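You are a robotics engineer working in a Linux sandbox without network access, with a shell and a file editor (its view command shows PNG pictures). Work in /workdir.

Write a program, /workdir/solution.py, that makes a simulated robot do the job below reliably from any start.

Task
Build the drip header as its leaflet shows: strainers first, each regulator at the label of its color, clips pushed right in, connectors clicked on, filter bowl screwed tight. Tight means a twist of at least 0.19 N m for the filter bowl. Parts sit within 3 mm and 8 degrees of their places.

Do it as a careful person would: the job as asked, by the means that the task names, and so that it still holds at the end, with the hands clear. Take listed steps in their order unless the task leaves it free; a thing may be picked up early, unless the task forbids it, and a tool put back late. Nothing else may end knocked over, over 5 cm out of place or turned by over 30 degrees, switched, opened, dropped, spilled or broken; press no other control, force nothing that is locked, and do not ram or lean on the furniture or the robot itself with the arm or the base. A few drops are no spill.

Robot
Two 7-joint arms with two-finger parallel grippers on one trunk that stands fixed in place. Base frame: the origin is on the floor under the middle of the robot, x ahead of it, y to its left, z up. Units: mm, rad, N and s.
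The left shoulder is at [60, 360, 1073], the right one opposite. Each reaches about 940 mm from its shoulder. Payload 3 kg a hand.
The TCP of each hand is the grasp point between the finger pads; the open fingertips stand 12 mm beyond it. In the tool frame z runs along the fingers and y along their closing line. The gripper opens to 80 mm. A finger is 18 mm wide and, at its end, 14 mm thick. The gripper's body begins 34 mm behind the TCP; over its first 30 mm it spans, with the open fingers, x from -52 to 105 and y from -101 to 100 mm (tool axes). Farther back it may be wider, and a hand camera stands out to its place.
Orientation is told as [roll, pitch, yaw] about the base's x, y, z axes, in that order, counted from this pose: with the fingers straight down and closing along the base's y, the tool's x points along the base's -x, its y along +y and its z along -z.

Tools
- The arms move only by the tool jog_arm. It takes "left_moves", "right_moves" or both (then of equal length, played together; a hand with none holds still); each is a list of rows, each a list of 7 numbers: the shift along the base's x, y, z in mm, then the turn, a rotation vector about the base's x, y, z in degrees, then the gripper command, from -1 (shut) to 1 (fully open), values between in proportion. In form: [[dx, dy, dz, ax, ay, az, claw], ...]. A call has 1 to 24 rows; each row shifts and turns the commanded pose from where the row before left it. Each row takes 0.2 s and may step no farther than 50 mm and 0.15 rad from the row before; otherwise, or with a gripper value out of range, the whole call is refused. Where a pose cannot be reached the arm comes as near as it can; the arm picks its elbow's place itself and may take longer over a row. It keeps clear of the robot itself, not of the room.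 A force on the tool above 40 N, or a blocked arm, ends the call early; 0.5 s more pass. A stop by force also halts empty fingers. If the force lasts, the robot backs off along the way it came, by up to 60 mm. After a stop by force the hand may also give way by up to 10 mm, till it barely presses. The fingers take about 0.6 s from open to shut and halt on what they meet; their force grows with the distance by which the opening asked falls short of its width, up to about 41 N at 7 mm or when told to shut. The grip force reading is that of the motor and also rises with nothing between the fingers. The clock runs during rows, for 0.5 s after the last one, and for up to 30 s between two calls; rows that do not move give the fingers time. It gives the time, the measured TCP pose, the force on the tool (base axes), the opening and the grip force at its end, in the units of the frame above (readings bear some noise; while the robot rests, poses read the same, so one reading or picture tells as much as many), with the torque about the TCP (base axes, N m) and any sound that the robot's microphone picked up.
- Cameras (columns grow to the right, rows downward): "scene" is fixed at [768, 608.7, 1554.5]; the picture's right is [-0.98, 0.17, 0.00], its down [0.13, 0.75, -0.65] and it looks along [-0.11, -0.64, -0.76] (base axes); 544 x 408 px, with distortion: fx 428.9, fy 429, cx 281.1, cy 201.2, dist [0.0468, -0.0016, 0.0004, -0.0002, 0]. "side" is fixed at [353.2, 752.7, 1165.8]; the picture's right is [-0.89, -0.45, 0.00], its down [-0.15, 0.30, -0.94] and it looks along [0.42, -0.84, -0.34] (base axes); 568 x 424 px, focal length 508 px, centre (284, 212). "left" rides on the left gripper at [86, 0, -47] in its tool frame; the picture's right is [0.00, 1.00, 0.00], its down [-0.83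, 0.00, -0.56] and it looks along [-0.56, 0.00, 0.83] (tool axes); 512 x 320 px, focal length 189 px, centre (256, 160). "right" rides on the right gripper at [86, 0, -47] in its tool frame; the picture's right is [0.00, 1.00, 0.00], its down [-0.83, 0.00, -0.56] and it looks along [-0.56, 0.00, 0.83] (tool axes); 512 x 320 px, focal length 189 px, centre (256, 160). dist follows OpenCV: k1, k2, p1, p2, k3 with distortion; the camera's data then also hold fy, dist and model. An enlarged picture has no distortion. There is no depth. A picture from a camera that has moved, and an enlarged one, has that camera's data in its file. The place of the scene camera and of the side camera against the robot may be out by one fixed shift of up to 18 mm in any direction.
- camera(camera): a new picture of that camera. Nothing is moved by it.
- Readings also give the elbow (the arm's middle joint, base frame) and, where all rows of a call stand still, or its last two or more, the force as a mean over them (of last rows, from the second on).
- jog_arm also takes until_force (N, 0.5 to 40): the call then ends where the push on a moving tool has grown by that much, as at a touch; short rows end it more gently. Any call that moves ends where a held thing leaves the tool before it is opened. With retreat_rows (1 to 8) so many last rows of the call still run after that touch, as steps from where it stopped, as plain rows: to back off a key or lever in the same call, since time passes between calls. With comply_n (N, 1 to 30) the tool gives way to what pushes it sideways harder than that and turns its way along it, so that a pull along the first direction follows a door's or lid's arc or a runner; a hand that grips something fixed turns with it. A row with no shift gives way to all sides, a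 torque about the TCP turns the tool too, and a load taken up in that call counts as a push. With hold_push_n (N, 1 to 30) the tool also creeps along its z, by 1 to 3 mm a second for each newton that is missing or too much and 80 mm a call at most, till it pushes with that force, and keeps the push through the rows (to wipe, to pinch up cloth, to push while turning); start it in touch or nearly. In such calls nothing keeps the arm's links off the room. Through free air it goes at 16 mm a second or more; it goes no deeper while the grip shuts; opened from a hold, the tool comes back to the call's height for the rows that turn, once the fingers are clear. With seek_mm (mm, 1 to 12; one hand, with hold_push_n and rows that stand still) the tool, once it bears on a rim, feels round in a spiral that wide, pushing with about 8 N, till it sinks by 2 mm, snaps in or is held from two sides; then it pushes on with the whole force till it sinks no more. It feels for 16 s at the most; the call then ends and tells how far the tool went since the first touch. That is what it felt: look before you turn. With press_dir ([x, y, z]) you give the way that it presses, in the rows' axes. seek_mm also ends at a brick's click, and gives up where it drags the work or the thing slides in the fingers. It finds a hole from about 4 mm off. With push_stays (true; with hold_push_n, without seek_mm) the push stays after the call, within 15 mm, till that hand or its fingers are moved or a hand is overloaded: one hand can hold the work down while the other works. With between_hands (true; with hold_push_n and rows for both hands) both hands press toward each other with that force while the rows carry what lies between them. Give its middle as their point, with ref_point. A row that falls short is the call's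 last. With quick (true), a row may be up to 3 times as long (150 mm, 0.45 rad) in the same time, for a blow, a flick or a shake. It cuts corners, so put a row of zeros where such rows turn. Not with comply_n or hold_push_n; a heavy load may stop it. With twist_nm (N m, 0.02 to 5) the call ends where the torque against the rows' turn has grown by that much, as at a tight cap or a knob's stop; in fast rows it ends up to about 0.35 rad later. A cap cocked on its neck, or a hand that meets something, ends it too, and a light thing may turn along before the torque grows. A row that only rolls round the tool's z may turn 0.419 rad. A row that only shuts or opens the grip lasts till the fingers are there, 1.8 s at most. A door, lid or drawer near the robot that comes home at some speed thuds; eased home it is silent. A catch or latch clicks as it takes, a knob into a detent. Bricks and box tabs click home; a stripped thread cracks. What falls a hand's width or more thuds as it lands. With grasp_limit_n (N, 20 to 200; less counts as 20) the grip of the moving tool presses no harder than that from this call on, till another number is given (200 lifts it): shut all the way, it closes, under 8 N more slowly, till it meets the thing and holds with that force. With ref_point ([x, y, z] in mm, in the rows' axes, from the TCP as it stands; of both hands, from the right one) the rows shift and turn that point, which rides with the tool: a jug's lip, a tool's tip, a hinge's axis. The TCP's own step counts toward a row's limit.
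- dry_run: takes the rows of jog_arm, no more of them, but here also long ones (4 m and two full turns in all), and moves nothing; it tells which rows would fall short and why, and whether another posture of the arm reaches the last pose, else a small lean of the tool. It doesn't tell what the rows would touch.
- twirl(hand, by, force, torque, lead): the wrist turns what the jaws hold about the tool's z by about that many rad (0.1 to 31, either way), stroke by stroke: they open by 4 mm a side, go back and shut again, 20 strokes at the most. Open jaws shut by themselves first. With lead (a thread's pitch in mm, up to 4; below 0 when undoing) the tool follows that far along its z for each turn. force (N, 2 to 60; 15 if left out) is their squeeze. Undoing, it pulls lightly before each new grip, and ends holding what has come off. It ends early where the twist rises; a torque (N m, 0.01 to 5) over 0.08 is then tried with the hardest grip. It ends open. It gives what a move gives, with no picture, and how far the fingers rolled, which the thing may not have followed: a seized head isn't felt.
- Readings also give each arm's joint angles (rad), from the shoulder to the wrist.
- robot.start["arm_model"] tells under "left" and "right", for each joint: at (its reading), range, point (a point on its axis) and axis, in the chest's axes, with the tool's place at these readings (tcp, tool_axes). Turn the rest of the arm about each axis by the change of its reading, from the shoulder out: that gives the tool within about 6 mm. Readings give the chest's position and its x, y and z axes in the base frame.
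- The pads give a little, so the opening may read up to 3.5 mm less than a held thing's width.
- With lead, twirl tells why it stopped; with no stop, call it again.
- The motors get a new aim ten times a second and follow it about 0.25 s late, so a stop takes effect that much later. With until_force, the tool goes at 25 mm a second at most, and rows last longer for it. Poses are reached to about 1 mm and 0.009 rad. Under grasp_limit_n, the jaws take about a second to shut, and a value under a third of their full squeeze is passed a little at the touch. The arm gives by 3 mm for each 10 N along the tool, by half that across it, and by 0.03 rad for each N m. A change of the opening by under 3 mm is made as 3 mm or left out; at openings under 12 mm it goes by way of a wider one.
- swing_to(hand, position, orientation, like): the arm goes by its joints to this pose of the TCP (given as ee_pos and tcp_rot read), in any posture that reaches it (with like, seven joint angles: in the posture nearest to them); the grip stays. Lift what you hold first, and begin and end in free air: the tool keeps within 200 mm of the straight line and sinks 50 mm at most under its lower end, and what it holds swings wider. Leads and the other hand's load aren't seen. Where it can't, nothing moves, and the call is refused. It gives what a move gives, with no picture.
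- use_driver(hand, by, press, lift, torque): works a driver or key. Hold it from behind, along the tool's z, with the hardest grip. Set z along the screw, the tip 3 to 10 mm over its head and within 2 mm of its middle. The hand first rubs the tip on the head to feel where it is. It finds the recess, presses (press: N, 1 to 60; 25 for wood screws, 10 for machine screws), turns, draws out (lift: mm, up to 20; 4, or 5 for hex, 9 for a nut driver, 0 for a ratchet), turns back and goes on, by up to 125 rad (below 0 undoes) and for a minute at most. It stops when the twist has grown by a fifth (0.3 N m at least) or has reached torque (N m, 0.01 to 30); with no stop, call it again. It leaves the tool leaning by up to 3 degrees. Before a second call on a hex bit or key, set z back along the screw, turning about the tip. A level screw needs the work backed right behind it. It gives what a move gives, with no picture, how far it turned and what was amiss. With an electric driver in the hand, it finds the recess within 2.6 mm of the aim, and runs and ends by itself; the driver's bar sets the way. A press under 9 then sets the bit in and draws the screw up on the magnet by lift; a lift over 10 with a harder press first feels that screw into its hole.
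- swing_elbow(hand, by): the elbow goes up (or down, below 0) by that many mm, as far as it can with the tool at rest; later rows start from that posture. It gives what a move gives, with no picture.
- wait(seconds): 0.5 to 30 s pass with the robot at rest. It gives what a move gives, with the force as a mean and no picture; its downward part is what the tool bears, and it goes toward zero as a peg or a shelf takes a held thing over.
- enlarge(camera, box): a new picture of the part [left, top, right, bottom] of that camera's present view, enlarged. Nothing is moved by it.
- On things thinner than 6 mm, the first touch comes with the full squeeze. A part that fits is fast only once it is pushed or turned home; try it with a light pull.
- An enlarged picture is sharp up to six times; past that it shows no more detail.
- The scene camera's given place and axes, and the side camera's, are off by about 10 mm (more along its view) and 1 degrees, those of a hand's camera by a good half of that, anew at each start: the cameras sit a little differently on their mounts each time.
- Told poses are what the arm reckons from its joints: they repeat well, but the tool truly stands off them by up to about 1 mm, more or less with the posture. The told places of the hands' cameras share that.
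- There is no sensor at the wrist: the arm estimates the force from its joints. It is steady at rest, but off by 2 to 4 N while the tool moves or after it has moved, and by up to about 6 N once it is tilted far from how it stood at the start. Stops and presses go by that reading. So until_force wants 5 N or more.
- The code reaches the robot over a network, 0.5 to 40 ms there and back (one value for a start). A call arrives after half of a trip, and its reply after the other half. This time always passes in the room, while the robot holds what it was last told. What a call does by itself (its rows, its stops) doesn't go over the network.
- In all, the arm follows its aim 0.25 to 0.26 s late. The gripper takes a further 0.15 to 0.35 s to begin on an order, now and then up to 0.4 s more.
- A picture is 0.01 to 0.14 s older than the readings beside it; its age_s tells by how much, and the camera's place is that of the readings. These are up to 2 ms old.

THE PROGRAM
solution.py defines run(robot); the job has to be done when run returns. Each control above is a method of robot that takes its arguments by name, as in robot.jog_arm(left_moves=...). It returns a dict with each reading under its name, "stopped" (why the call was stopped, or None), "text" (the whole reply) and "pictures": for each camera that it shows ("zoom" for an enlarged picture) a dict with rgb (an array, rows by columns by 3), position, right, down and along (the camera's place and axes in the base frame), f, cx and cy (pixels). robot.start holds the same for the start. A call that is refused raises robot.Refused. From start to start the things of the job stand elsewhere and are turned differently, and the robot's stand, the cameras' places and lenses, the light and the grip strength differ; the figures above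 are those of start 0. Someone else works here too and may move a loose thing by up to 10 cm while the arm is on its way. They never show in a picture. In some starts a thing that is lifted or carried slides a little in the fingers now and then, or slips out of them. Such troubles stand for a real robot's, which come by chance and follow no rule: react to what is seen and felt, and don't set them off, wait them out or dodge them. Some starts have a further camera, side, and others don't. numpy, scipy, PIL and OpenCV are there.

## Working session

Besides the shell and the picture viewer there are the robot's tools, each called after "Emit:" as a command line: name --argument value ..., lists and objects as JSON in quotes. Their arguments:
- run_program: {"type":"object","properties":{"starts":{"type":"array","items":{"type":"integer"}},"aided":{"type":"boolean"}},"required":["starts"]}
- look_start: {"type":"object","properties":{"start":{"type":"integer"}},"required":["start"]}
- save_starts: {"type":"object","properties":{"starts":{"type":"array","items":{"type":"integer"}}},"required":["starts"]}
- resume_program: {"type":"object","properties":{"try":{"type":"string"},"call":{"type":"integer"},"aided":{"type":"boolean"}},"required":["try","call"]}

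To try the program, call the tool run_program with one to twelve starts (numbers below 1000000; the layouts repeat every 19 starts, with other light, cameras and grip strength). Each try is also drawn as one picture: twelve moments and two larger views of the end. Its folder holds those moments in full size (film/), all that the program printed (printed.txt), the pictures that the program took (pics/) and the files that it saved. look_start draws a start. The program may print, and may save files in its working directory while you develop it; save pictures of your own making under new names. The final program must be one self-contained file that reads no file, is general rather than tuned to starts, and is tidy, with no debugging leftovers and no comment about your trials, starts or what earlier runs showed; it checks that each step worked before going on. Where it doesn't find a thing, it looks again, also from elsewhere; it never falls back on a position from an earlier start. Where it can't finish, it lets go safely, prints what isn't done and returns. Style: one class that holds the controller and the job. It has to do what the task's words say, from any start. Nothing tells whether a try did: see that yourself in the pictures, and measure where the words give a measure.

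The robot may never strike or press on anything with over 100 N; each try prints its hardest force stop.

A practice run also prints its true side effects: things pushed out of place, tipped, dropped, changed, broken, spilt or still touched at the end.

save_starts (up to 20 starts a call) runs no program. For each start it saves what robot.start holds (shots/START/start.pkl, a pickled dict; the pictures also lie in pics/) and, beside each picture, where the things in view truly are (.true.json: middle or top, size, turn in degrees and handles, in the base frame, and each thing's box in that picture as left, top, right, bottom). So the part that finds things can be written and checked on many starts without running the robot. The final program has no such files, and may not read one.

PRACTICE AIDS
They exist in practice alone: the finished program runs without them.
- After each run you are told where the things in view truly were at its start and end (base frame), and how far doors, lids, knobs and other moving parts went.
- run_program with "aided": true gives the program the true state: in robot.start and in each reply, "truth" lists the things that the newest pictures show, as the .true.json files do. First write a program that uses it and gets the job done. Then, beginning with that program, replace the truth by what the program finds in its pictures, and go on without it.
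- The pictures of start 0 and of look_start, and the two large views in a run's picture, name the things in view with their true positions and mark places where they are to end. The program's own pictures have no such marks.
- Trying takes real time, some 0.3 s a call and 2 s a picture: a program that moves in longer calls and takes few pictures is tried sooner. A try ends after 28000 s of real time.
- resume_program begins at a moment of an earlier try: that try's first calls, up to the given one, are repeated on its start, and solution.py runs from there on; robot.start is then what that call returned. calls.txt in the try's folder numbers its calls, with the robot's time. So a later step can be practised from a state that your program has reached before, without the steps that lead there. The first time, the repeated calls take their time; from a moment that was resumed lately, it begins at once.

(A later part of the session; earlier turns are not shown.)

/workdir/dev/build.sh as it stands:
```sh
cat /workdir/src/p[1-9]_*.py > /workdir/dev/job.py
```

```bash
cd /workdir; cat src/p4_vision.py src/p5_room.py src/p8_dev.py; cat dev/ship.sh dev/py; ls dev data
```

```text
# ---------------------------------------------------------------- pictures

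FILM = np.array([512, 320])
TOLD_MOUNT = shifted(86, 0, -47) @ turned("y", -34.14) @ turned("z", 90)

# Brightness, red over green and green over blue (logarithms, against the bench top): means, spreads.
COLOURS = {
    "bench": (-0.10, 0.00, 0.00, 0.17, 0.016, 0.016),
    "glass": (-0.12, 0.04, 0.06, 0.17, 0.03, 0.02),
    "white": (0.20, 0.13, 0.10, 0.20, 0.03, 0.025),
    "dark": (-1.00, 0.13, 0.07, 0.38, 0.045, 0.035),
    "mesh": (-0.62, 0.04, 0.01, 0.15, 0.028, 0.02),
    "board": (-0.45, 0.44, 0.35, 0.28, 0.06, 0.09),
    "wood": (-0.20, 0.34, 0.37, 0.30, 0.04, 0.06),
    "yellow": (-0.52, 0.33, 0.95, 0.38, 0.06, 0.26),
    "red": (-0.65, 1.00, 0.13, 0.30, 0.20, 0.06),
    "green": (-0.70, -0.38, 0.50, 0.35, 0.22, 0.13),
    "blue": (-0.50, -0.15, -0.36, 0.28, 0.14, 0.11),
}
BLENDS = {**{colour: [colour] for colour in COLOURS}, "label": LABEL_COLOURS,
          "mesh": ["mesh", "dark"], "pane": ["glass", "mesh", "dark"]}
CHANNELS = list(BLENDS)


def colour_features(rgb):
    logs = np.log(cv2.GaussianBlur(rgb.astype(np.float32), (0, 0), 0.8) + 12)
    return logs @ np.float32([[1 / 3, 1, 0], [1 / 3, -1, 1], [1 / 3, 0, -1]])


def bench_tint(views):
    """The commonest bluish colour of a camera's pictures of the bench."""
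    tints = np.vstack([colour_features(view.rgb)[::4, ::4, 1:].reshape(-1, 2) for view in views])
    counts, *bins = np.histogram2d(*tints.T, bins=40, range=[(-0.4, 0.0), (-0.35, 0.05)])
    peak = np.unravel_index(cv2.GaussianBlur(counts, (0, 0), 1).argmax(), counts.shape)
    rough = np.array([edges[index] for edges, index in zip(bins, peak)])
    return np.median(tints[np.abs(tints - rough).max(1) < 0.04], axis=0)


def colour_evidence(view):
    """For each pixel and channel, from -1 (another colour) to 1 (that colour)."""
    features = colour_features(view.rgb)
    features[..., 1:] -= view.camera.tint
    bench = np.abs(features[..., 1:]).max(2) < 0.03
    features[..., 0] -= np.percentile(features[bench, 0], 60) if bench.mean() > 0.03 else np.log(160)
    fits = {colour: -4 * np.log1p((((features - np.float32(model[:3])) / np.float32(model[3:])) ** 2).sum(2) / 5)
            - np.float32(np.log(model[3:]).sum()) for colour, model in COLOURS.items()}
    evidence = []
    for blend in BLENDS.values():
        rival = np.max([fit - 2 * (colour != "bench") for colour, fit in fits.items() if colour not in blend], 0)
        evidence.append(np.tanh((np.max([fits[colour] for colour in blend], 0) - np.maximum(rival, -1)) / 2))
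    return np.dstack(evidence) * view.open[..., None]


def eye(view):
    return view.tool @ view.camera.mount


def project(view, points):
    """Pixel places of points, their depths, and which of them lie in the picture."""
    return on_film(view, placed(inverted(eye(view)), points))


def on_film(view, points):
    depths = np.maximum(points[..., 2], 1)
    pixels = points[..., :2] * (view.f / depths)[..., None] + np.float32(view.centre)
    columns, rows = pixels[..., 0], pixels[..., 1]
    return pixels, depths, (depths > 20) & (columns > 1) & (rows > 1) & (columns < FILM[0] - 1) & (rows < FILM[1] - 1)


def sampled(image, pixels, inside, *channel):
    """The image's values at pixel places; 0 outside."""
    pixels = (pixels * inside[..., None]).astype(int)
    return image[(pixels[..., 1], pixels[..., 0], *channel)] * inside


def silhouette(view, pieces, pose, margin):
    """The pixels that the pieces cover, widened by a margin in mm."""
    mask = np.zeros(view.rgb.shape[:2], np.uint8)
    for piece in pieces:
        pixels, depths, _ = project(view, placed(pose, piece.corners))
        if depths.min() > 5:
            fill(mask, pixels, margin * view.f / depths.mean(), 1)
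    return mask > 0


def fill(image, corners, margin, value):
    """Paints the hull of the corners, widened by a margin."""
    hull = cv2.convexHull(np.round((corners - 0.5) * 16).astype(np.int32))
    cv2.fillConvexPoly(image, hull, value, shift=4)
    if margin >= 0.75:
        cv2.polylines(image, [hull], True, value, round(2 * margin), shift=4)


def explain(view, known):
    """Takes a known thing's pixels out of the evidence for others."""
    for colour in sorted({piece.colour for piece in known.body.pieces}):
        mask = silhouette(view, [piece for piece in known.body.pieces if piece.colour == colour], known.pose, 2)
        view.evidence[mask & (view.evidence[..., CHANNELS.index(colour)] > -0.6), 1:] = -0.25


def support(body, poses, views):
    """For each pose: the seen area of a thing, and that area counted by how its colours match."""
    channels = np.array([CHANNELS.index(colour) for colour in body.colours])
    skin, normals = np.float32(body.points), np.float32(body.normals)
    seen, matched = np.zeros(len(poses)), np.zeros(len(poses))
    for view in views:
        local = np.float32(inverted(eye(view)) @ poses)
        near = np.flatnonzero(on_film(view, placed(local, skin[::len(skin) // 8]))[2].any(1))
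        for some in np.array_split(near, len(near) // 500 + 1):
            pixels, _, inside = on_film(view, placed(local[some], skin))
            sights = unit(np.einsum("nij,ni->nj", local[some, :3, :3], -local[some, :3, 3]) - skin.mean(0))
            facing = np.maximum(sights @ normals.T, 0) * inside * body.spacing ** 2
            seen[some] += facing.sum(1)
            matched[some] += (facing * sampled(view.evidence, pixels, inside, channels)).sum(1)
    return seen, matched


def middle(body, pose):
    return placed(pose, (body.corners.min(0) + body.corners.max(0))[None] / 2)[..., 0, :]


def climb(body, poses, views, spread, rounds):
    """Random search from the poses for the best colour match; spread's rows are the free twists."""
    rng = np.random.default_rng(0)
    for step in range(rounds + 1):
        best = poses[np.argsort(-support(body, poses, views)[1])[:5]]
        twists = rng.normal(size=(70, len(spread))) @ spread * 0.7 ** step
        poses = np.r_[best, nudged(np.resize(best, (70, 4, 4)), twists, middle(body, best[0]))]
    return best[0]


def hidden(points, viewpoint, body, pose):
    """Which of the points a body hides from a viewpoint."""
    local = placed(inverted(pose), np.r_[points, [viewpoint]])
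    heights = body.planes[..., :3] @ local.T + body.planes[..., 3:] + 0.3
    starts, rises = heights[..., :-1], heights[..., -1:] - heights[..., :-1]
    crossing = -starts / np.where(np.abs(rises) < 1e-9, 1e-9, rises)
    enter = np.where(rises <= -1e-9, crossing, 0).max(1, initial=0)
    leave = np.where(rises > -1e-9, crossing, 1).min(1, initial=1)
    return (enter < leave).any(0)


def outline(body, pose, view, others):
    """The points of a thing's edges that a view shows, and their directions, in its own frame."""
    viewpoint, edges = eye(view)[:3, 3], [body.edges]
    for frame, z0, z1, r0, r1 in (piece.barrel for piece in body.pieces if piece.barrel):
        x, y, _ = placed(inverted(pose @ frame), viewpoint[None])[0]
        if z1 - z0 > 3 and np.hypot(x, y) > 1.5 * r0:
            for angle in np.arctan2(y, x) + np.array([-1, 1]) * np.arccos(r0 / np.hypot(x, y)):
                ends = np.c_[np.outer([r0, r1], [np.cos(angle), np.sin(angle)]), [z0, z1]]
                edges.append(stroke(*placed(frame, ends), 0.4 * body.spacing))
    edges = np.vstack(edges)
    edges = edges[project(view, placed(pose, edges[:, :3]))[2]]
    for other in [Record(body=body, pose=pose), *view.own_hand, *others]:
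        edges = edges[~hidden(placed(pose, edges[:, :3]), viewpoint, other.body, other.pose)]
    return edges[:, :3], edges[:, 3:]


def edge_planes(view, points, directions, reach):
    """Seeks an edge within reach of each point: the planes through the camera and it, and its contrast."""
    pixels, depths, _ = project(view, points)
    along = unit(project(view, points + 0.1 * directions)[0] - pixels)
    across = along[:, ::-1] * (-1, 1)
    span = max(2.5, reach * view.f / np.median(depths))
    offsets = np.arange(-round(2 * span) - 2, round(2 * span) + 3) / 2
    profile = 0
    for slide in (-1.5, 0, 1.5):
        probes = (pixels + slide * along)[:, None] + offsets[:, None] * across[:, None] - 0.5
        profile += cv2.remap(view.smooth, probes.astype(np.float32), None, cv2.INTER_LINEAR,
                             borderMode=cv2.BORDER_REPLICATE)
    slopes, offsets = np.linalg.norm(profile[:, 4:] - profile[:, :-4], axis=2) / 6, offsets[2:-2]
    peaks = (slopes[:, 1:-1] >= slopes[:, :-2]) & (slopes[:, 1:-1] > slopes[:, 2:])
    strengths = peaks * np.sqrt(slopes[:, 1:-1]) * np.exp(-(offsets[1:-1] / span) ** 2)
    best, each = strengths.argmax(1) + 1, np.arange(len(points))
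    before, at, after = (slopes[each, best + step] for step in (-1, 0, 1))
    found = offsets[best] + np.clip((before - after) / (before - 2 * at + after - 1e-6), -1, 1) / 4
    rays = np.c_[(pixels + found[:, None] * across - view.centre) / view.f, np.ones(len(points))]
    return unit(np.cross(rays, np.c_[along, np.zeros(len(points))])), at * peaks.any(1)


def sight(body, pose, view, others, reach):
    """Points of a thing's edges, each with the plane (camera axes) and the weight of the edge seen near it."""
    points, directions = outline(body, pose, view, others)
    if len(points) == 0:
        return view, points, points, np.zeros(0)
    normals, contrast = edge_planes(view, placed(pose, points), directions @ pose[:3, :3].T, reach)
    return view, points, normals, np.minimum(contrast / 12, 1) * (contrast > 2.5)


def fit_edges(body, pose, views, spread, reaches, others=(), camera=None, guesses=None):
    """Moves a pose, within the twists of spread, till the thing's edges lie on those in the views.

    Given a camera, its mount is fitted too; guesses are first poses, one for each view.
    Returns the pose and the share of its edges that were found.
    """
    amounts = np.zeros(len(spread) + 6)
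    mount_spread = np.diag([8, 8, 8, 0.02, 0.02, 0.02]) * (camera is not None)
    for reach in reaches:
        sightings = [sight(body, guess, view, others, reach)
                     for view, guess in zip(views, guesses or [pose] * len(views))]
        trust = np.hstack([sighting[3] for sighting in sightings])
        for scale in reach * np.array([8, 4, 2, 1, 0.5, 0.5] if guesses else [0.6, 0.33, 0.33]):
            pivot, slopes, misses = middle(body, pose), [], []
            for view, points, normals, _ in sightings:
                world, outward = placed(pose, points), normals @ eye(view)[:3, :3].T
                local = placed(inverted(eye(view)), world)
                slopes.append(np.c_[np.c_[outward, np.cross(world - pivot, outward)] @ spread.T,
                                    -np.c_[normals, np.cross(local, normals)] @ mount_spread])
                misses.append((normals * local).sum(1))
            slopes, misses = np.vstack(slopes), np.hstack(misses)
            weights = trust / (1 + (misses / scale) ** 2) / (0.5 * reach) ** 2
            change = -np.linalg.solve(slopes.T @ (weights[:, None] * slopes) + np.eye(len(amounts)),
                                      slopes.T @ (weights * misses) + amounts)
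            amounts += change
            pose = nudged(pose, change[:-6] @ spread, pivot)
            if camera:
                camera.mount = camera.mount @ nudged(np.eye(4), change[-6:] @ mount_spread, np.zeros(3))
        guesses = None
    return pose, ((np.abs(misses) < 0.4 + 0.08 * body.spacing) & (trust > 0)).sum() / max(len(misses), 20)


def freedom(slide, spin, rise=0.0, tip=0.0):
    """Twists of a thing on the bench: mm along it, degrees about the vertical, mm up, degrees over."""
    return np.diag([slide, slide, rise, *np.radians([tip, tip, spin])])


def set_aside(view, fixtures, bench):
    """Clears the evidence of fixed things and of wide areas that are not the bench top; marks the rest as bare."""
    foreign = view.evidence[..., 0] <= 0
    for fixture in fixtures:
        explain(view, fixture)
        foreign &= ~silhouette(view, fixture.body.pieces, fixture.pose, 3)
    radius = round(36 * view.f / (eye(view)[2, 3] - bench))
    disc = cv2.getStructuringElement(cv2.MORPH_ELLIPSE, (2 * radius + 1,) * 2)
    padded = np.pad(np.uint8(foreign), 2 * radius, constant_values=1)
    wide = cv2.dilate(cv2.morphologyEx(padded, cv2.MORPH_OPEN, disc), np.ones((5, 5)))
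    wide = wide[2 * radius:-2 * radius, 2 * radius:-2 * radius] > 0
    view.evidence[wide & view.open, 1:] = -0.25
    view.bare = ~wide & view.open


def yawed(body, rest, step):
    """The poses of a thing that rests in one way on z = 0, with its middle over the origin."""
    pose = shifted(*-middle(body, rest)[:2], -placed(rest, body.corners)[:, 2].min()) @ rest
    return turned("z", np.arange(0, 360, 360 if body.round and abs(rest[2, 2]) > 0.99 else step)) @ pose


def proposals(body, rests, views, bench):
    """Poses of a thing, in each way it can rest, wherever the views show one of its colours."""
    step, poses = 1.6 * body.spacing, []
    channels = [CHANNELS.index(colour) for colour in set(body.colours)]
    tinted = [view.evidence[..., channels].max(2) for view in views]
    x, y = (axis.ravel() for axis in np.meshgrid(np.arange(470, 1050, step), np.arange(-680, 680, step)))
    for rest in rests:
        ways = shifted(z=bench) @ yawed(body, rest, 20)
        points = np.c_[x, y, np.full(len(x), middle(body, ways[0])[2])]
        votes = sum(sampled(image, *project(view, points)[::2]) for view, image in zip(views, tinted))
        poses += [shifted(x[votes > 0.5], y[votes > 0.5]) @ way for way in ways]
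    return np.concatenate(poses)


def appraised(body, pose, views, spread, reaches, others):
    """A thing fitted near a pose, with the area that speaks for it and a merit of 1 at the best."""
    pose, edges = fit_edges(body, pose, views, spread, reaches, others)
    seen, matched = np.ravel(support(body, pose[None], views))
    colours = matched / (seen + 0.05 * len(body.points) * body.spacing ** 2)
    return Record(body=body, pose=pose, weight=matched * edges, colours=colours, edges=edges)


def settle(body, poses, views, others, loose):
    """The best fit of a thing near the given poses: flat on the bench or, if it is loose, propped up."""
    starts = np.array([climb(body, pose[None], views, freedom(body.spacing, 10), 6) for pose in poses])
    fits = [appraised(body, pose, views, freedom(3, 4, 2 * loose), (3, 2, 1.5, 1), others) for pose in starts]
    best = max(fits, key=lambda fit: fit.weight)
    if not loose:
        return best
    propped = climb(body, starts, views, freedom(5, 8, 7, 14), 9)
    propped = appraised(body, propped, views, freedom(2, 4, 2, 4), (3, 2, 1.5, 1), others)
    return propped if propped.weight > 1.2 * best.weight else best


def find(body, rests, count, views, bench, others, loose=True):
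    """Up to count things of one shape, best first; their pixels are taken out of the views."""
    poses, found = proposals(body, rests, views, bench), []
    places, ways = middle(body, poses), np.c_[poses[:, 2], poses[:, 0, :3] > 0.01].round(2)
    seen, matched = support(body, poses, views)
    ranks = matched / (seen + 0.2 * len(body.points) * body.spacing ** 2)
    reach = 0.25 * np.ptp(body.corners, axis=0).max()
    for _ in range(count + 6):
        if len(found) == count or len(poses) == 0 or ranks.max() < -0.1:
            break
        distances = np.linalg.norm(places - places[ranks.argmax()], axis=1)
        near = np.flatnonzero((distances < 2 * reach) & (ranks > -1))
        near = near[np.argsort(-matched[near])]
        firsts = near[np.sort(np.unique(ways[near], axis=0, return_index=True)[1])[:3]]
        fit = settle(body, poses[firsts], views, others, loose)
        ranks[(distances < reach) | (np.linalg.norm(places - middle(body, fit.pose), axis=1) < reach)] = -1
        if fit.edges > (0.42 if loose else 0.25) and fit.colours > 0.15:
            found.append(fit)
            for view in views:
                explain(view, fit)
            near = np.flatnonzero((np.linalg.norm(places - middle(body, fit.pose), axis=1) < 5 * reach) & (ranks > -1))
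            matched[near] = support(body, poses[near], views)[1]
            ranks[near] = matched[near] / (seen[near] + 0.2 * len(body.points) * body.spacing ** 2)
    return found


# ---------------------------------------------------------------- room for the hands

MAP_ORIGIN, MAP_SIZE = np.array([350, -750]), (850, 1500)


def relief(terrain, things):
    """The height of the bench and all that stands on it, in cells of a millimetre."""
    layer = np.zeros_like(terrain)
    pieces = [placed(each.pose, piece.corners) for each in things for piece in each.body.pieces]
    for corners in sorted(pieces, key=lambda corners: corners[:, 2].max()):
        fill(layer, (corners[:, :2] - MAP_ORIGIN)[:, ::-1], 0, corners[:, 2].max())
    return np.maximum(terrain, layer)


def widened(heights, margin):
    outline = cv2.MORPH_ELLIPSE if margin < 10 else cv2.MORPH_RECT
    return cv2.dilate(heights, cv2.getStructuringElement(outline, (2 * margin + 1,) * 2))


def overlap(heights, poses, points):
    """For each pose: how deep the deepest of the points lies in a relief."""
    frames = np.float32(shifted(*-MAP_ORIGIN) @ poses)[:, :3]
    x, y, z = np.einsum("nij,jp->inp", frames, np.float32(np.c_[points, np.ones(len(points))].T), optimize=True)
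    cells = x.astype(np.int32) * MAP_SIZE[1] + y.astype(np.int32)
    return (heights.take(cells, mode="clip") - z).max(-1)


def chart(views, bench):
    """Where the views show bare bench, and a terrain that rises steeply over whatever stands behind that."""
    x, y = np.meshgrid(*(np.arange(0, size, 5) + start for size, start in zip(MAP_SIZE, MAP_ORIGIN)), indexing="ij")
    points = np.stack([x, y, np.full(x.shape, bench)], -1)
    votes = sum(sampled(view.bare, *project(view, points)[::2]) for view in views)
    bare = cv2.morphologyEx(np.uint8(votes > 0), cv2.MORPH_CLOSE, np.ones((3, 3))) > 0
    depths = np.cumsum(np.cumsum(~bare & (np.cumsum(bare, 0) > 20), 0) > 0, 0)
    rises = cv2.dilate(np.float32(np.minimum(10 * depths + 20 * (depths > 0), 290)), np.ones((1, 13)))
    return tuple(np.kron(cells, np.ones((5, 5))).astype(np.float32) for cells in (bare, bench + rises))


def spins(body, poses):
    """For each pose, the poses that a part cannot be told from; the first has a level y axis."""
    if not body.round:
        return poses[:, None]
    level = np.degrees(np.arctan2(poses[:, 2, 1], poses[:, 2, 0])) * (np.abs(poses[:, 2, 2]) < 0.995)
    return poses[:, None] @ turned("z", (level[:, None] + np.arange(0, 360, 10)).ravel()).reshape(-1, 36, 4, 4)


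def crowding(reliefs, tools, grip):
    """The cost of the hand's nearness to things, from reliefs of growing margin; infinite in the first."""
    points, shut = hand_points(grip.opening), hand_points(grip.width, fingers_only=True)
    costs = np.where(overlap(reliefs[0], tools, np.r_[shut, points[::29]]) < -0.8, 0, np.inf)
    touching = np.flatnonzero(costs == 0)
    for heights, cost in zip(reliefs[::-1], (1, 4, np.inf)):
        touching = touching[overlap(heights, tools[touching], points) > -0.8]
        costs[touching] = cost
    return costs


def cheapest(holds, count):
    """Which grips are among the cheapest of those that will do."""
    costs = holds[0].min((0, 1))
    return np.isfinite(costs) & (costs <= np.sort(costs)[count - 1])


def levelled(part, tool):
    """The tool's pose, turned about a lying round part's axis till the fingers are level."""
    axis = part.pose[:3, 2]
    if not part.body.round or abs(axis @ tool[:3, 1]) > 0.5 or abs(axis[2]) > 0.8:
        return tool
    return nudged(tool, np.r_[0, 0, 0, -axis * tool[2, 1] / np.cross(axis, tool[:3, 1])[2]], part.pose[:3, 3])


import pickle, time
DUMP = True


def log(*words):
    np.set_printoptions(precision=2, suppress=True, linewidth=250)
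    text = " ".join(str(round(float(w), 2) if isinstance(w, (float, np.floating)) else w) for w in words)
    with open("log.txt", "a") as f:
        f.write(text + "\n")


def dump(tag, name, pose, views, others, count=[0]):
    if DUMP:
        count[0] += 1
        pickle.dump(dict(tag=tag, name=name, pose=pose, others=[(getattr(o, "name", name), o.pose) for o in others],
                         views=[dict(hand=v.hand, tool=v.tool, mount=v.camera.mount, tint=v.camera.tint, f=v.f, centre=v.centre,
                                     png=cv2.imencode(".jpg", v.rgb, [1, 97, cv2.IMWRITE_JPEG_SAMPLING_FACTOR, cv2.IMWRITE_JPEG_SAMPLING_FACTOR_444])[1],
                                     hand_poses=[h.pose for h in v.own_hand]) for v in views]), open(f"dump{count[0]:03d}.pkl", "wb"))
sh /workdir/dev/build.sh; cp /workdir/dev/job.py /workdir/solution.py; python3 -c "import ast;ast.parse(open('/workdir/solution.py').read())"
#!/bin/sh
sh /workdir/dev/build.sh
OMP_NUM_THREADS=1 OPENBLAS_NUM_THREADS=1 PYTHONPATH=$PYTHONPATH:/workdir/dev exec python3 "$@"
data:
cal.pkl
d0.pkl
d1.pkl
d10.pkl
d11.pkl
d12.pkl
d13.pkl
d14.pkl
d15.pkl
d16.pkl
d17.pkl
d18.pkl
d2.pkl
d3.pkl
d4.pkl
d5.pkl
d6.pkl
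d7.pkl
d8.pkl
d9.pkl
h0.pkl
h1.pkl
h10.pkl
h11.pkl
h12.pkl
h13.pkl
h14.pkl
h15.pkl
h16.pkl
h17.pkl
h18.pkl
h2.pkl
h3.pkl
h4.pkl
h5.pkl
h6.pkl
h7.pkl
h8.pkl
h9.pkl
stats.pkl
v0.pkl
v1.pkl
v10.pkl
v11.pkl
v12.pkl
v13.pkl
v14.pkl
v15.pkl
v16.pkl
v17.pkl
v18.pkl
v2.pkl
v3.pkl
v4.pkl
v5.pkl
v6.pkl
v7.pkl
v8.pkl
v9.pkl
w0.pkl
w1.pkl
w10.pkl
w11.pkl
w12.pkl
w13.pkl
w14.pkl
w15.pkl
w16.pkl
w17.pkl
w18.pkl
w2.pkl
w3.pkl
w4.pkl
w5.pkl
w6.pkl
w7.pkl
w8.pkl
w9.pkl

dev:
__pycache__
base.py
build.sh
cal_A_left.pkl
cal_A_right.pkl
cal_B_left.pkl
cal_B_right.pkl
fit1.py
geo.py
job.py
off.py
plans.py
py
rect.py
resid.py
ship.sh
show.py
stock.py
```

```bash
cd /workdir; cat runs/019_start19/log.txt | cut -c1-230 | head -330
```

```text
header left 9 [774.99  -5.26 740.12] 0.88
header right 10 [774.41  -4.83 739.99] 0.85
('green', 'red', 'yellow', 'blue')
green regulator 1 [ 877. -457.  778.] 1.00 0.69/0.75
red regulator 1 [ 723. -318.  781.] 1.00 0.66/0.78
yellow regulator 1 [ 787. -318.  781.] 1.00 0.66/0.81
blue regulator 1 [ 723. -382.  781.] 1.00 0.65/0.76
connector 4 [ 613. -265.  752.] 0.00 0.77/0.70 [ 720. -541.  752.] 0.00 0.73/0.65 [ 706. -256.  753.] 0.00 0.72/0.58 [ 633. -339.  753.] 0.00 0.77/0.68
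screen 1 [725. 282. 770.] 1.00 0.71/0.86
bowl 1 [928. 256. 766.] 0.00 0.70/0.82
clip 4 [ 614. -186.  749.] 1.00 0.68/0.86 [599.   4. 749.] 1.00 0.73/0.88 [618. -90. 749.] 1.00 0.84/0.85 [592. 121. 749.] 1.00 0.79/0.75
strainer 4 [715. 182. 769.] 1.00 0.66/0.84 [654. 239. 769.] 1.00 0.65/0.83 [621. 308. 769.] 1.00 0.61/0.84 [607. 186. 769.] 1.00 0.61/0.80
ERRAND 118.0 strainer right 0.02 -195.0 [653.53 239.41 795.05] [ 0.4   0.41 -0.82] [ 0.56  0.1  -0.82]
 hover [-0.6   0.33  0.04] [ 0.01 -0.   -0.01] 0.58 0.91
 hover [-0.63  0.34  0.24] [ 0.01 -0.   -0.01] 0.66 0.93
 grip 5.4 40.6
 grip 5.4 41.1
 held [-0.54 -0.43  0.67] [-0.09 -0.45 -0.04] 0.93
 header [ 0.14 -0.22  0.62] 0.88
 eased False 5.87 [0.  0.  0.8]
 seated [1.   0.06 0.71] [-0.   -0.01  0.01] 0.32 0.81
ERRAND 179.0 strainer left 0.03 0.0 [621.08 308.32 795.05] [-0.57  0.05 -0.82] [ 0.54 -0.2  -0.82]
 hover [-0.19 -0.28  0.4 ] [-0.    0.01 -0.  ] 0.51 0.93
 hover [-0.21 -0.18  0.24] [-0.    0.01 -0.01] 0.57 0.94
 grip 5.8 40.4
 grip 5.8 41.6
 held [-1.33 -0.19  0.89] [ 0.51 -0.92  0.37] 0.93
 header [-0.05 -0.12  0.09] 0.91
 eased False 6.14 [-0.3  1.   2.2]
 seated [0.44 0.22 0.89] [-0.01 -0.02  0.  ] 0.15 0.92
ERRAND 224.8 strainer left 0.02 -65.0 [607.48 186.28 795.05] [-0.53  0.22 -0.82] [ 0.5  -0.29 -0.82]
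 hover [-0.36  0.03  0.2 ] [0.   0.01 0.  ] 0.55 0.95
 hover [-0.2   0.06  0.52] [0.   0.01 0.01] 0.63 0.93
 grip 5.8 40.4
 grip 5.8 41.5
 held [-0.04  0.21  0.39] [-0.19 -0.95 -0.13] 0.92
 header [0.04 0.15 0.4 ] 0.91
 eased False 6.18 [-0.5  0.7  1.7]
 seated [ 0.56 -0.4   0.87] [-0.02 -0.    0.  ] 0.18 0.88
ERRAND 266.5 strainer right 0.03 -130.0 [714.78 182.48 795.05] [ 0.49  0.3  -0.82] [ 0.54  0.2  -0.82]
 hover [-0.19  0.22  0.06] [ 0.01 -0.01 -0.  ] 0.56 0.92
 hover [-0.27  0.24  0.52] [ 0.01 -0.01 -0.  ] 0.65 0.92
 grip 5.4 41.1
 grip 5.4 40.9
 held [ 0.71  0.04 -0.4 ] [-0.23 -1.15 -0.16] 0.89
 header [0.02 0.04 0.49] 0.93
 eased False 5.51 [-1.5  0.2  1. ]
 seated [ 0.8  -0.2   1.13] [ 0.01 -0.01 -0.  ] 0.32 0.69
ERRAND 309.3 blue regulator right 0.04 -195.0 [ 725.35 -384.01  790.17] [-0.43  0.38 -0.82] [ 0.56  0.1  -0.82]
 hover [-0.06 -0.14  1.26] [-0.  0. -0.] 0.48 0.94
 hover [ 0.03 -0.03  1.46] [-0. -0. -0.] 0.54 0.94
 grip 25.2 41.1
 grip 25.2 40.9
 held [-0.3   0.04  0.42] [ 0.03 -0.04  0.06] 0.92
 header [ 0.15 -0.11  0.74] 0.87
 eased False 0.5 [-0.9 -0.5  1.6]
 pushed True 0.33 [-1.5 -1.   1.6] []
 grip 25.2 40.8
 held [-0.22 -0.    0.02] [-0.04 -0.62 -0.03] 0.93
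 missing 0.19
 seated [-0.39  0.71  0.87] [0. 0. 0.] 0.51 0.9
ERRAND 355.9 green regulator right 0.02 0.0 [ 873.61 -456.22  786.05] [ 0.57 -0.05 -0.82] [ 0.54  0.2  -0.82]
 hover [-0.03 -0.28  1.04] [-0.  0.  0.] 0.49 0.95
 hover [ 0.   -0.27  1.78] [0.   0.   0.01] 0.57 0.95
 grip 25.2 40.9
 grip 25.2 40.7
 held [ 1.06  0.37 -0.65] [ 0.01 -0.18  0.  ] 0.89
 header [-0.05  0.01 -0.07] 0.93
 eased False 1.32 [-0.3 -0.1  1.5]
 pushed True 1.24 [-0.5 -1.1  1.8] []
 grip 25.2 41.0
 held [ 0.06 -0.01 -0.17] [ 0.04 -0.73  0.01] 0.9
 missing 1.42
 seated [0.11 0.11 1.78] [ 0. -0. -0.] 0.53 0.9
ERRAND 393.3 red regulator right 0.14 -65.0 [ 723.01 -321.15  790.29] [-0.05  0.57 -0.82] [ 0.54  0.2  -0.82]
 hover [ 1.78 -2.7   0.46] [-0.04 -0.02  0.01] 0.45 0.8
 hover [0.16 0.04 1.54] [-0.    0.    0.01] 0.51 0.94
 grip 25.2 40.9
 grip 25.2 41.3
 held [-0.03  0.18  0.48] [0.2  0.14 0.14] 0.9
 header [ 0.07 -0.03  0.15] 0.93
 eased False 1.28 [-1.6 -1.   1.9]
 pushed True 1.2 [-1.3 -0.3  2.1] []
 grip 25.2 40.7
 held [-0.08 -0.   -0.03] [-0.04 -0.69 -0.01] 0.9
 missing 1.17
 seated [0.35 0.53 1.93] [-0.  0. -0.] 0.52 0.89
ERRAND 442.1 yellow regulator right 0.16 -130.0 [ 787.88 -321.08  790.38] [-0.18  0.54 -0.82] [ 0.57  0.   -0.82]
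 hover [-0.11  0.25  0.97] [ 0.  0. -0.] 0.46 0.94
 hover [-0.18  0.21  1.61] [0. 0. 0.] 0.54 0.93
 grip 25.2 41.1
 grip 24.8 41.4
 held [-0.75  0.2   0.58] [-0.04  0.1  -0.  ] 0.91
 header [-0.03 -0.22  0.23] 0.88
 eased False 1.06 [ 0.1 -0.4  4. ]
 pushed True 0.98 [-0.8 -0.2  3.1] []
 grip 25.2 41.3
 held [-0.08  0.01 -0.04] [-0.06 -0.63 -0.05] 0.93
 missing 0.97
 seated [0.42 0.9  2.  ] [ 0.  0. -0.] 0.49 0.93
ERRAND 491.5 clip right 1.26 -195.0 [573.3  109.02 756.85] [ 0.29  0.18 -0.94] [ 0.34  0.   -0.94]
 hover [-0.17 -0.04  0.19] [-0.01 -0.02  0.01] 0.79 0.94
 hover [-0.29  0.03 -0.19] [-0.02 -0.02  0.01] 0.84 0.93
 grip 11.2 41.2
 grip 11.2 40.7
 held [ 0.35 -0.84  0.42] [ 0.09 -0.41 -0.07] 0.97
 header [-0.07  0.15  0.2 ] 0.97
 eased False -0.23 [-0.9  0.1  0.9]
 pushed True -0.34 [-3.9 -0.3  1.6] []
 grip 11.2 41.2
 held [ 0.21  0.02 -0.02] [ 0.   0.2 -0. ] 0.45
 slid [  7.1    0.42 -13.34] [-0.09 15.84  0.14] 0.68
 missing -4.9
 seated [ 0.28 -0.46 -0.86] [ 0.01 -0.    0.  ] -0.34 1.0
ERRAND 528.1 clip right 1.28 -130.0 [ 634.73 -194.28  756.85] [-0.32  0.13 -0.94] [ 0.34  0.   -0.94]
 hover [0.25 0.06 0.03] [0.   0.01 0.  ] 0.8 1.0
 hover [0.21 0.08 0.16] [0.01 0.02 0.  ] 0.88 1.0
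 grip 11.2 41.3
 grip 11.2 41.3
 held [ 0.31 -0.1   0.22] [-0.01 -1.54 -0.06] 0.98
 header [-0.03  0.06  0.14] 0.99
 eased False -0.34 [-2.2  0.4 -2.9]
 pushed True -0.38 [-3.3 -0.6 -1.2] []
 grip 11.2 41.0
 held [0.12 0.02 0.18] [-0.01  0.02 -0.  ] 0.45
 slid [  2.42  -0.44 -10.82] [ 0.11 12.5  -0.16] 0.6
 missing -0.58
 seated [ 0.05  0.47 -0.7 ] [-0.02 -0.   -0.01] -0.29 0.98
ERRAND 573.0 clip right 0.43 0.0 [580.57  16.34 756.85] [ 0.48 -0.31 -0.82] [ 0.57  0.   -0.82]
 hover [-0.5   0.28 -0.11] [-0.01 -0.    0.  ] 0.81 0.94
 hover [-0.45  0.23 -0.33] [-0.01 -0.01  0.  ] 0.87 0.95
 grip 11.2 40.7
 grip 11.2 41.5
 held [0.   0.52 0.35] [ 0.19 -0.62 -0.14] 0.95
 header [ 0.1  -0.39  0.31] 0.88
 eased False -0.26 [-2.4  1.3 -2.4]
 pushed True -0.22 [-3.  -0.3 -0.7] []
 grip 11.2 41.0
 held [ 0.02  0.04 -0.24] [ 0.1   0.51 -0.04] 1.0
 missing -0.17
 seated [-0.39 -0.01 -1.12] [ 0.01 -0.04  0.01] -0.11 0.87
ERRAND 605.5 clip right 2.5 -65.0 [ 623.82 -111.15  756.85] [ 0.  0. -1.] [ 0.  0. -1.]
 hover [0.08 0.04 0.38] [-0.01 -0.    0.  ] 0.73 0.93
 hover [-0.01  0.18  0.1 ] [-0. -0.  0.] 0.82 0.95
 grip 11.2 41.0
 grip 11.2 41.4
 held [ 1.16  0.01 -0.53] [-0.13  0.63 -0.32] 0.97
 header [ 0.6   0.08 -0.07] 0.76
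 eased False 1.56 [-5.6 -0.6  1.5]
 pushed True 1.58 [-4.  -0.8  1. ] []
 grip 11.2 41.1
 held [ 0.4   0.07 -0.09] [-0.    0.5  -0.07] 0.98
 missing 2.05
 pushed True 2.05 [-4.8 -0.6  0.4] []
 grip 11.2 41.1
 held [ 0.09  0.07 -0.03] [ 0.04  0.08 -0.07] 0.96
 missing 2.15
 pushed True 1.85 [-2.8 -0.1 -0.1] []
 grip 11.2 41.2
 held [-0.05  0.02  0.04] [ 0.02  0.05 -0.09] 0.97
 missing 1.81
 seated [-0.84 -0.1  -0.68] [-0.   -0.02 -0.01] 0.31 1.0
ERRAND 645.5 connector right 0.75 0.0 [ 719.6  -546.07  756.65] [-0.1  -0.7  -0.71] [ 0.61  0.35 -0.71]
 hover [ 0.03  0.41 -0.23] [-0.01  0.    0.01] 0.69 0.97
 hover [ 0.12  0.5  -1.2 ] [ 0.01 -0.    0.  ] 0.77 0.95
 grip 25.9 40.7
 grip 25.9 40.7
 held [ 1.11  0.09 -0.87] [-0.08 -0.1   0.08] 0.91
 header [0. 0. 0.] 0.0
 eased True 10.52 [-1.5  0.6  3.1]
 pushed True -0.25 [-1.7  0.2  5.7] ['heard: snap']
 grip 25.9 41.2
 held [ 0.36 -0.04 -0.29] [-0.05  1.48  0.04] 0.92
 missing -0.31
 seated [-1.06 -0.58 -0.  ] [-0.02  0.04 -0.  ] 0.64 0.98
ERRAND 685.6 connector right 1.09 -65.0 [ 629.23 -341.78  756.65] [-0.44 -0.37 -0.82] [-0.28  0.77 -0.57]
 hover [0.23 0.35 0.13] [-0.    0.   -0.01] 0.68 0.97
 hover [0.13 0.25 0.07] [-0.    0.   -0.01] 0.73 0.98
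 grip 25.9 41.5
 grip 25.9 41.4
 held [-0.86  0.27  0.74] [-0.14  0.59  0.21] 0.94
 header [0. 0. 0.] 0.0
 eased True 10.05 [-0.7  0.1  0.7]
 pushed True 0.16 [-1.6  0.3  4.7] ['heard: snap']
 grip 25.9 41.0
 held [-0.45  0.03  0.18] [-0.03  0.53  0.04] 0.95
 missing 0.42
 seated [ 1.71 -2.34  0.17] [-0.04 -0.02  0.  ] 0.51 1.0
ERRAND 723.9 connector right 0.99 -130.0 [ 611.55 -260.58  756.65] [-0.16  0.55 -0.82] [-0.28  0.77 -0.57]
 hover [ 0.71 -0.08 -1.3 ] [-0.02 -0.01 -0.02] 0.71 0.98
 hover [ 0.54 -0.14 -0.87] [-0.02 -0.01 -0.01] 0.77 0.96
 grip 25.9 41.4
 grip 25.9 40.9
 held [ 0.8   0.18 -0.35] [-0.03  0.29  0.05] 0.88
 header [0. 0. 0.] 0.0
 eased True 9.0 [-2.1  0.8  0.1]
 pushed True -0.39 [-1.1  0.5  3. ] ['heard: snap']
 grip 25.9 40.5
 held [1.21 0.07 0.16] [ 0.02  2.8  -0.06] 0.99
 missing -1.46
 seated [ 1.14 -1.37  0.25] [-0.05 -0.03 -0.  ] 0.51 1.0
ERRAND 767.7 connector right 9.26 [ 649.05 -339.    753.15] [ 692.69 -252.22  756.65] [ 0.41 -0.1  -0.91] [-0.37 -0.21 -0.91]
 hover [-0.82  0.04 -1.04] [-0.01 -0.04  0.01] 0.72 0.83
 hover [-0.34  0.   -0.39] [-0.01 -0.03  0.01] 0.77 0.87
 grip 25.9 41.3
 grip 25.9 40.6
 held [ 0.28 -0.04  0.83] [-0.02 -3.86  0.07] 0.92
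ERRAND 801.2 connector right 0.79 -195.0 [ 634.83 -347.71  757.35] [ 0.36  0.21 -0.91] [-0.16  0.89 -0.42]
 hover [-0.82 -0.51  0.34] [ 0.01 -0.03 -0.  ] 0.64 0.97
 hover [-1.08 -0.75  0.33] [ 0.01 -0.02 -0.  ] 0.69 0.96
 grip 25.9 40.9
 grip 25.9 40.9
 held [-0.15 -0.04 -0.41] [0.13 0.84 0.26] 0.9
 header [ 0.28 -0.2   0.17] 0.69
 eased True 10.41 [-2.7 -0.5 -0.2]
 pushed True 0.64 [-3.9 -0.3  3.8] ['heard: snap']
 grip 25.9 41.1
 held [-0.87  0.07  0.19] [ 0.02 -1.49  0.13] 0.92
 missing -0.23
 seated [-0.21  1.62  1.42] [0.02 0.01 0.  ] 0.72 0.83
ERRAND 837.1 screen left 0.04 90.0 [726.36 280.42 785.05] [-0.39  0.42 -0.82] [ 0.54 -0.2  -0.82]
 hover [0.06 0.07 0.43] [-0. -0. -0.] 0.42 0.95
 hover [0.02 0.03 0.34] [-0. -0.  0.] 0.5 0.98
 grip 28.8 41.1
 grip 28.4 41.0
 held [ 1.11 -0.31  0.85] [ 0.04 -1.22  0.03] 0.84
 header [-0.24 -0.1  -0.26] 0.87
 eased False 0.91 [-0.3  1.   0.8]
 pushed True 0.72 [ 1.1 -0.3  1.7] []
 grip 28.4 40.8
 held [ 1.5  -0.07 -0.92] [ 0.06 -2.02  0.04] 0.83
 missing 2.36
 pushed True 2.21 [0.1 0.3 2.1] []
 grip 28.4 40.9
 held [ 0.23  0.02 -0.79] [-0.3  -2.06 -0.26] 0.85
 missing 3.02
 pushed True 3.22 [0.2 0.7 1.8] []
 grip 28.4 41.0
 held [-0.27  0.05 -0.16] [-0.23 -0.68 -0.2 ] 0.83
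 missing 3.19
 seated [-1.69 -0.08  0.34] [ 0.01  0.03 -0.  ] 0.77 0.93
ERRAND 878.9 bowl left 8.11 [732.75 230.   765.85] [903.81 270.63 765.85] [ 0.36 -0.22 -0.91] [-0.42  0.   -0.91]
 hover [-0.64  0.2   1.17] [ 0.02  0.03 -0.  ] 0.59 1.0
 hover [-0.5   0.01  0.75] [0.01 0.02 0.  ] 0.46 0.99
 grip 51.1 40.6
 grip 51.1 40.7
 held [-0.17  0.24 -0.37] [0.06 0.91 0.13] 0.8
ERRAND 910.5 bowl left 0.73 90.0 [665.01 229.57 766.45] [ 0.42  0.   -0.91] [-0.16 -0.89 -0.42]
 hover [-0.47  3.4  -0.92] [0.   0.03 0.01] 0.58 0.93
 hover [ 0.07  3.24 -0.3 ] [0.   0.02 0.01] 0.63 0.89
 grip 47.9 40.9
 grip 47.9 40.3
 held [ 1.71 -0.15  0.43] [-0.04  1.22 -0.08] 0.64
 slid [-4.54  0.01 -5.97] [  0.02 -14.14   0.08] 0.87
 header [-0.27  0.08 -0.42] 0.73
 eased True 66.25 [0.7 1.8 0.2]
 grip 47.9 40.9
 held [ 1.13  0.02 -0.38] [-0.02 -0.2  -0.1 ] 0.83
 header [-0.1  -0.23 -0.44] 0.78
 eased True 67.54 [1.  1.2 0.4]
 grip 47.9 40.4
 held [ 0.61  0.1  -0.16] [-0.01 -0.41 -0.07] 0.78
 header [ 0.01 -0.28 -0.48] 0.79
 eased True 68.4 [1.4 2.4 1.9]
 grip 47.9 40.7
 held [ 1.92 -0.27  0.43] [-0.01  0.44 -0.04] 0.85
 header [ 0.23  0.01 -0.44] 0.83
 eased True 70.19 [1.3 2.  1.2]
 grip 47.9 41.1
 held [ 1.13 -0.32 -0.21] [-0.    0.05 -0.02] 0.85
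 header [-0.02  0.29 -0.39] 0.79
 eased True 71.38 [0.1 0.9 1.2]
 grip 47.9 41.0
 held [-0.1  -0.14 -0.07] [-0.01  0.35 -0.03] 0.85
 header [ 0.19  0.04 -0.75] 0.82
 eased True 71.25 [-0.3  2.   1. ]
SETBACK 966.3 the bowl does not go into its place
bowl 1 [631.  31. 767.] 0.00 0.52/0.76
ERRAND 1035.0 bowl left 0.71 90.0 [608.86  43.24 765.85] [ 0.37 -0.21 -0.91] [-0.16 -0.89 -0.42]
 hover [ 0.71 -0.68 -0.45] [ 0.01  0.02 -0.02] 0.59 0.95
 hover [ 4.61 -2.85 -0.24] [ 0.02  0.02 -0.01] 0.6 0.81
 grip 47.5 41.2
 grip 47.5 40.6
 held [ 1.31 -0.25  0.5 ] [-0.07  0.52 -0.15] 0.75
 header [ 0.08  0.59 -0.37] 0.86
 eased False 2.02 [0.7 2.7 3.6]
 seated [-0.07  0.15  0.65] [ 0.01 -0.   -0.  ] 0.38 0.94
stroke 5.04 left 17 [ 0.34 -0.03 -0.94] [ 0.03 -0.34 -0.94] -0.34
 turn 79.94 79.94 None 48.2 [ 0.31 -0.21  0.08] [ 0.26 -0.1   0.01] [-1.8  0.5  0.8] [ 0.09  0.06 -0.92] []
 turn 79.95 159.89 None 48.2 [ 0.05 -0.1  -0.1 ] [ 0.1  -0.04  0.08] [ 1.  -1.8  3. ] [-0.01 -0.34 -0.02] []
 turn 79.73 239.62 None 48.2 [ 0.22  0.17 -0.04] [ 0.33 -0.08  0.11] [-0.8 -0.4  1.4] [ 0.09  0.66 -1.12] []
 turn 79.59 319.21 None 48.2 [ 0.35 -0.08  0.03] [ 0.24 -0.15  0.07] [-0.8 -0.7  0.9] [-0.01 -0.04 -0.42] []
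 turn 80.03 399.24 None 48.2 [ 0.4  -0.18  0.09] [ 0.39  0.06 -0.04] [ 3.8 -0.4  0.7] [ 0.19 -0.34 -0.32] []
 turn 80.03 479.27 None 47.9 [ 0.29 -0.12 -0.09] [ 0.47 -0.1   0.08] [3.2 0.9 0.7] [ 0.09  0.46 -0.12] []
 turn 80.16 559.43 None 48.6 [ 0.22 -0.23  0.09] [ 0.25 -0.53  0.11] [-2.1  1.8  0.5] [ 0.09  0.26 -0.72] []
 turn 80.07 639.5 None 47.9 [ 0.16 -0.28  0.15] [ 0.37 -0.21  0.11] [-1.1  1.1  1. ] [-0.11  0.26 -0.12] []
 turn 79.86 719.36 None 48.6 [ 0.19 -0.14 -0.01] [ 0.46 -0.3   0.06] [2.3 1.7 0.4] [ 0.09 -0.04 -0.22] []
 turn 80.07 799.43 None 48.2 [ 0.17 -0.31  0.12] [0.43 0.12 0.11] [5.  1.7 0.4] [ 0.09 -0.04 -0.62] []
 turn 79.92 879.34 None 48.2 [ 0.14 -0.15  0.05] [ 0.33 -0.06  0.11] [2.7 2.1 1.7] [-0.11 -0.04 -0.22] []
 turn 80.3 959.64 None 48.2 [ 0.15 -0.27  0.03] [0.04 0.03 0.01] [ 2.8  2.7 -0.3] [-0.01  0.06 -1.02] []
 turn 80.3 1039.94 None 47.9 [ 0.2  -0.22  0.  ] [ 0.26 -0.17  0.07] [ 2.5  1.8 -0.1] [-0.01 -0.14 -0.62] []
 turn 33.32 1073.25 stopped in row 10 (left hand): the torque grew by the amount asked; the commanded pose is now the measured one 48.2 [ 0.35 -0.02 -0.13] [ 0.29 -0.25 -0.1 ] [-1.4 -0.4  0.4] [ 0.09 -0.04  0.08] []
 turn 4.38 1077.64 stopped in row 3 (left hand): the torque grew by the amount asked; the commanded pose is now the measured one 47.5 [ 0.17 -0.15 -0.08] [ 0.32 -0.18 -0.17] [-0.7  0.4  1.5] [ 0.09 -0.04  0.18] []
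 seated [ 0.38 -0.22  2.2 ] [-0.01 -0.02 -0.  ] 0.52 0.95
```

```bash
cd /workdir; ls runs/019_start19 | grep -v dump; ls runs/019_start19/film; for s in 26 27 32 36; do echo == $s; grep -E "stroke|SETBACK|slid| turn.*stopped" runs/019_start$s/log.txt | cut -c1-250; tail -1 runs/019_start$s/log.txt; done; grep -n "40 N\|stopped\|force stop" runs/019_start36/calls.txt | head
```

```text
calls.txt
film
film.png
log.txt
pics
printed.txt
solution.py
00_0s.png
01_34s.png
02_74s.png
03_117s.png
04_201s.png
05_281s.png
06_402s.png
07_567s.png
08_787s.png
09_920s.png
10_1085s.png
11_1255s.png
== 26
 slid [  3.66   0.46 -11.3 ] [-0.17 13.88  0.28] 0.77
 slid [  7.8    0.36 -11.3 ] [-0.02 17.11  0.09] 0.85
stroke 5.04 left 17 [ 0.34 -0.03 -0.94] [ 0.03 -0.34 -0.94] -0.34
 turn 60.94 700.78 stopped in row 18 (left hand): the torque grew by the amount asked; the commanded pose is now the measured one 48.3 [-0.13  0.14 -0.05] [0.16 0.21 0.22] [ 0.5 -1.  -0.2] [ 0.08  0.22 -0.05] []
 turn 57.45 1078.42 stopped in row 17 (left hand): the torque grew by the amount asked; the commanded pose is now the measured one 48.3 [0.05 0.12 0.31] [0.2  0.11 0.21] [ 0.9 -2.3  0.1] [0.08 0.22 0.45] []
 turn 0.43 1078.85 stopped in row 2 (left hand): the torque grew by the amount asked; the commanded pose is now the measured one 47.6 [ 0.02 -0.2   0.24] [0.09 0.13 0.02] [ 0.4 -1.9 -0.1] [0.28 0.02 0.65] []
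 seated [0.02 0.49 2.15] [-0.   -0.02 -0.  ] 0.51 0.97
== 27
 slid [ 3.26  0.31 -3.16] [-0.1  10.89  0.15] 0.55
 slid [  2.89  -0.43 -10.23] [ 0.12 12.02 -0.15] 0.7
stroke 5.03 left 17 [ 0.34 -0.03 -0.94] [ 0.03 -0.34 -0.94] -0.34
 turn 38.65 1077.95 stopped in row 12 (left hand): the torque grew by the amount asked; the commanded pose is now the measured one 48.2 [ 0.02 -0.04  0.02] [-0.2  -0.08 -0.15] [0.7 0.8 1.4] [ 0.72 -0.91  0.39] []
 turn 1.97 1079.92 stopped in row 3 (left hand): the torque grew by the amount asked; the commanded pose is now the measured one 48.2 [-0.17  0.14 -0.06] [-0.04 -0.04 -0.1 ] [-4.5  1.7  2.8] [-0.98 -0.31 -0.11] []
 seated [0.84 0.07 0.58] [ 0.   -0.01  0.  ] 0.54 0.92
== 32
stroke 5.04 left 17 [ 0.34 -0.03 -0.94] [ 0.03 -0.34 -0.94] -0.34
 turn 44.81 1084.71 stopped in row 14 (left hand): the torque grew by the amount asked; the commanded pose is now the measured one 48.3 [ 0.15 -0.38 -0.01] [-0.2  -0.42 -0.29] [-5.5  3.4 -2.4] [-0.1   0.05 -0.35] []
 turn 5.43 1090.15 stopped in row 3 (left hand): the torque grew by the amount asked; the commanded pose is now the measured one 47.9 [ 0.15 -0.31  0.08] [ 0.13 -0.4  -0.17] [-1.3  0.4 -0.6] [ 0.   -0.15  0.25] []
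 seated [0.97 0.07 0.43] [ 0.01 -0.01 -0.  ] 0.6 0.96
== 36
 slid [ 1.74  0.11 -1.7 ] [ 0.24 -7.26 -0.25] 0.8
 slid [  8.99   0.01 -10.5 ] [ 0.   11.47 -0.03] 0.63
 slid [ 5.48 -0.06 -0.05] [-0.   -6.07  0.11] 0.8
stroke 5.05 left 17 [-0.17  0.3  -0.94] [ 0.26  0.22 -0.94] 0.34
 turn 51.16 1091.0 stopped in row 15 (left hand): the torque grew by the amount asked; the commanded pose is now the measured one 48.3 [0.05 0.17 0.07] [ 0.2   0.39 -0.18] [ 2.5 -1.2 -0.1] [-0.06 -0.18 -0.07] []
 turn 1.84 1092.83 stopped in row 2 (left hand): the torque grew by the amount asked; the commanded pose is now the measured one 48.0 [ 0.19  0.2  -0.09] [ 0.07  0.23 -0.27] [ 3.3 -2.9 -0.2] [ 0.34 -1.08  0.13] []
 seated [-1.15  1.98  2.2 ] [ 0.03  0.01 -0.01] 0.3 0.93
```

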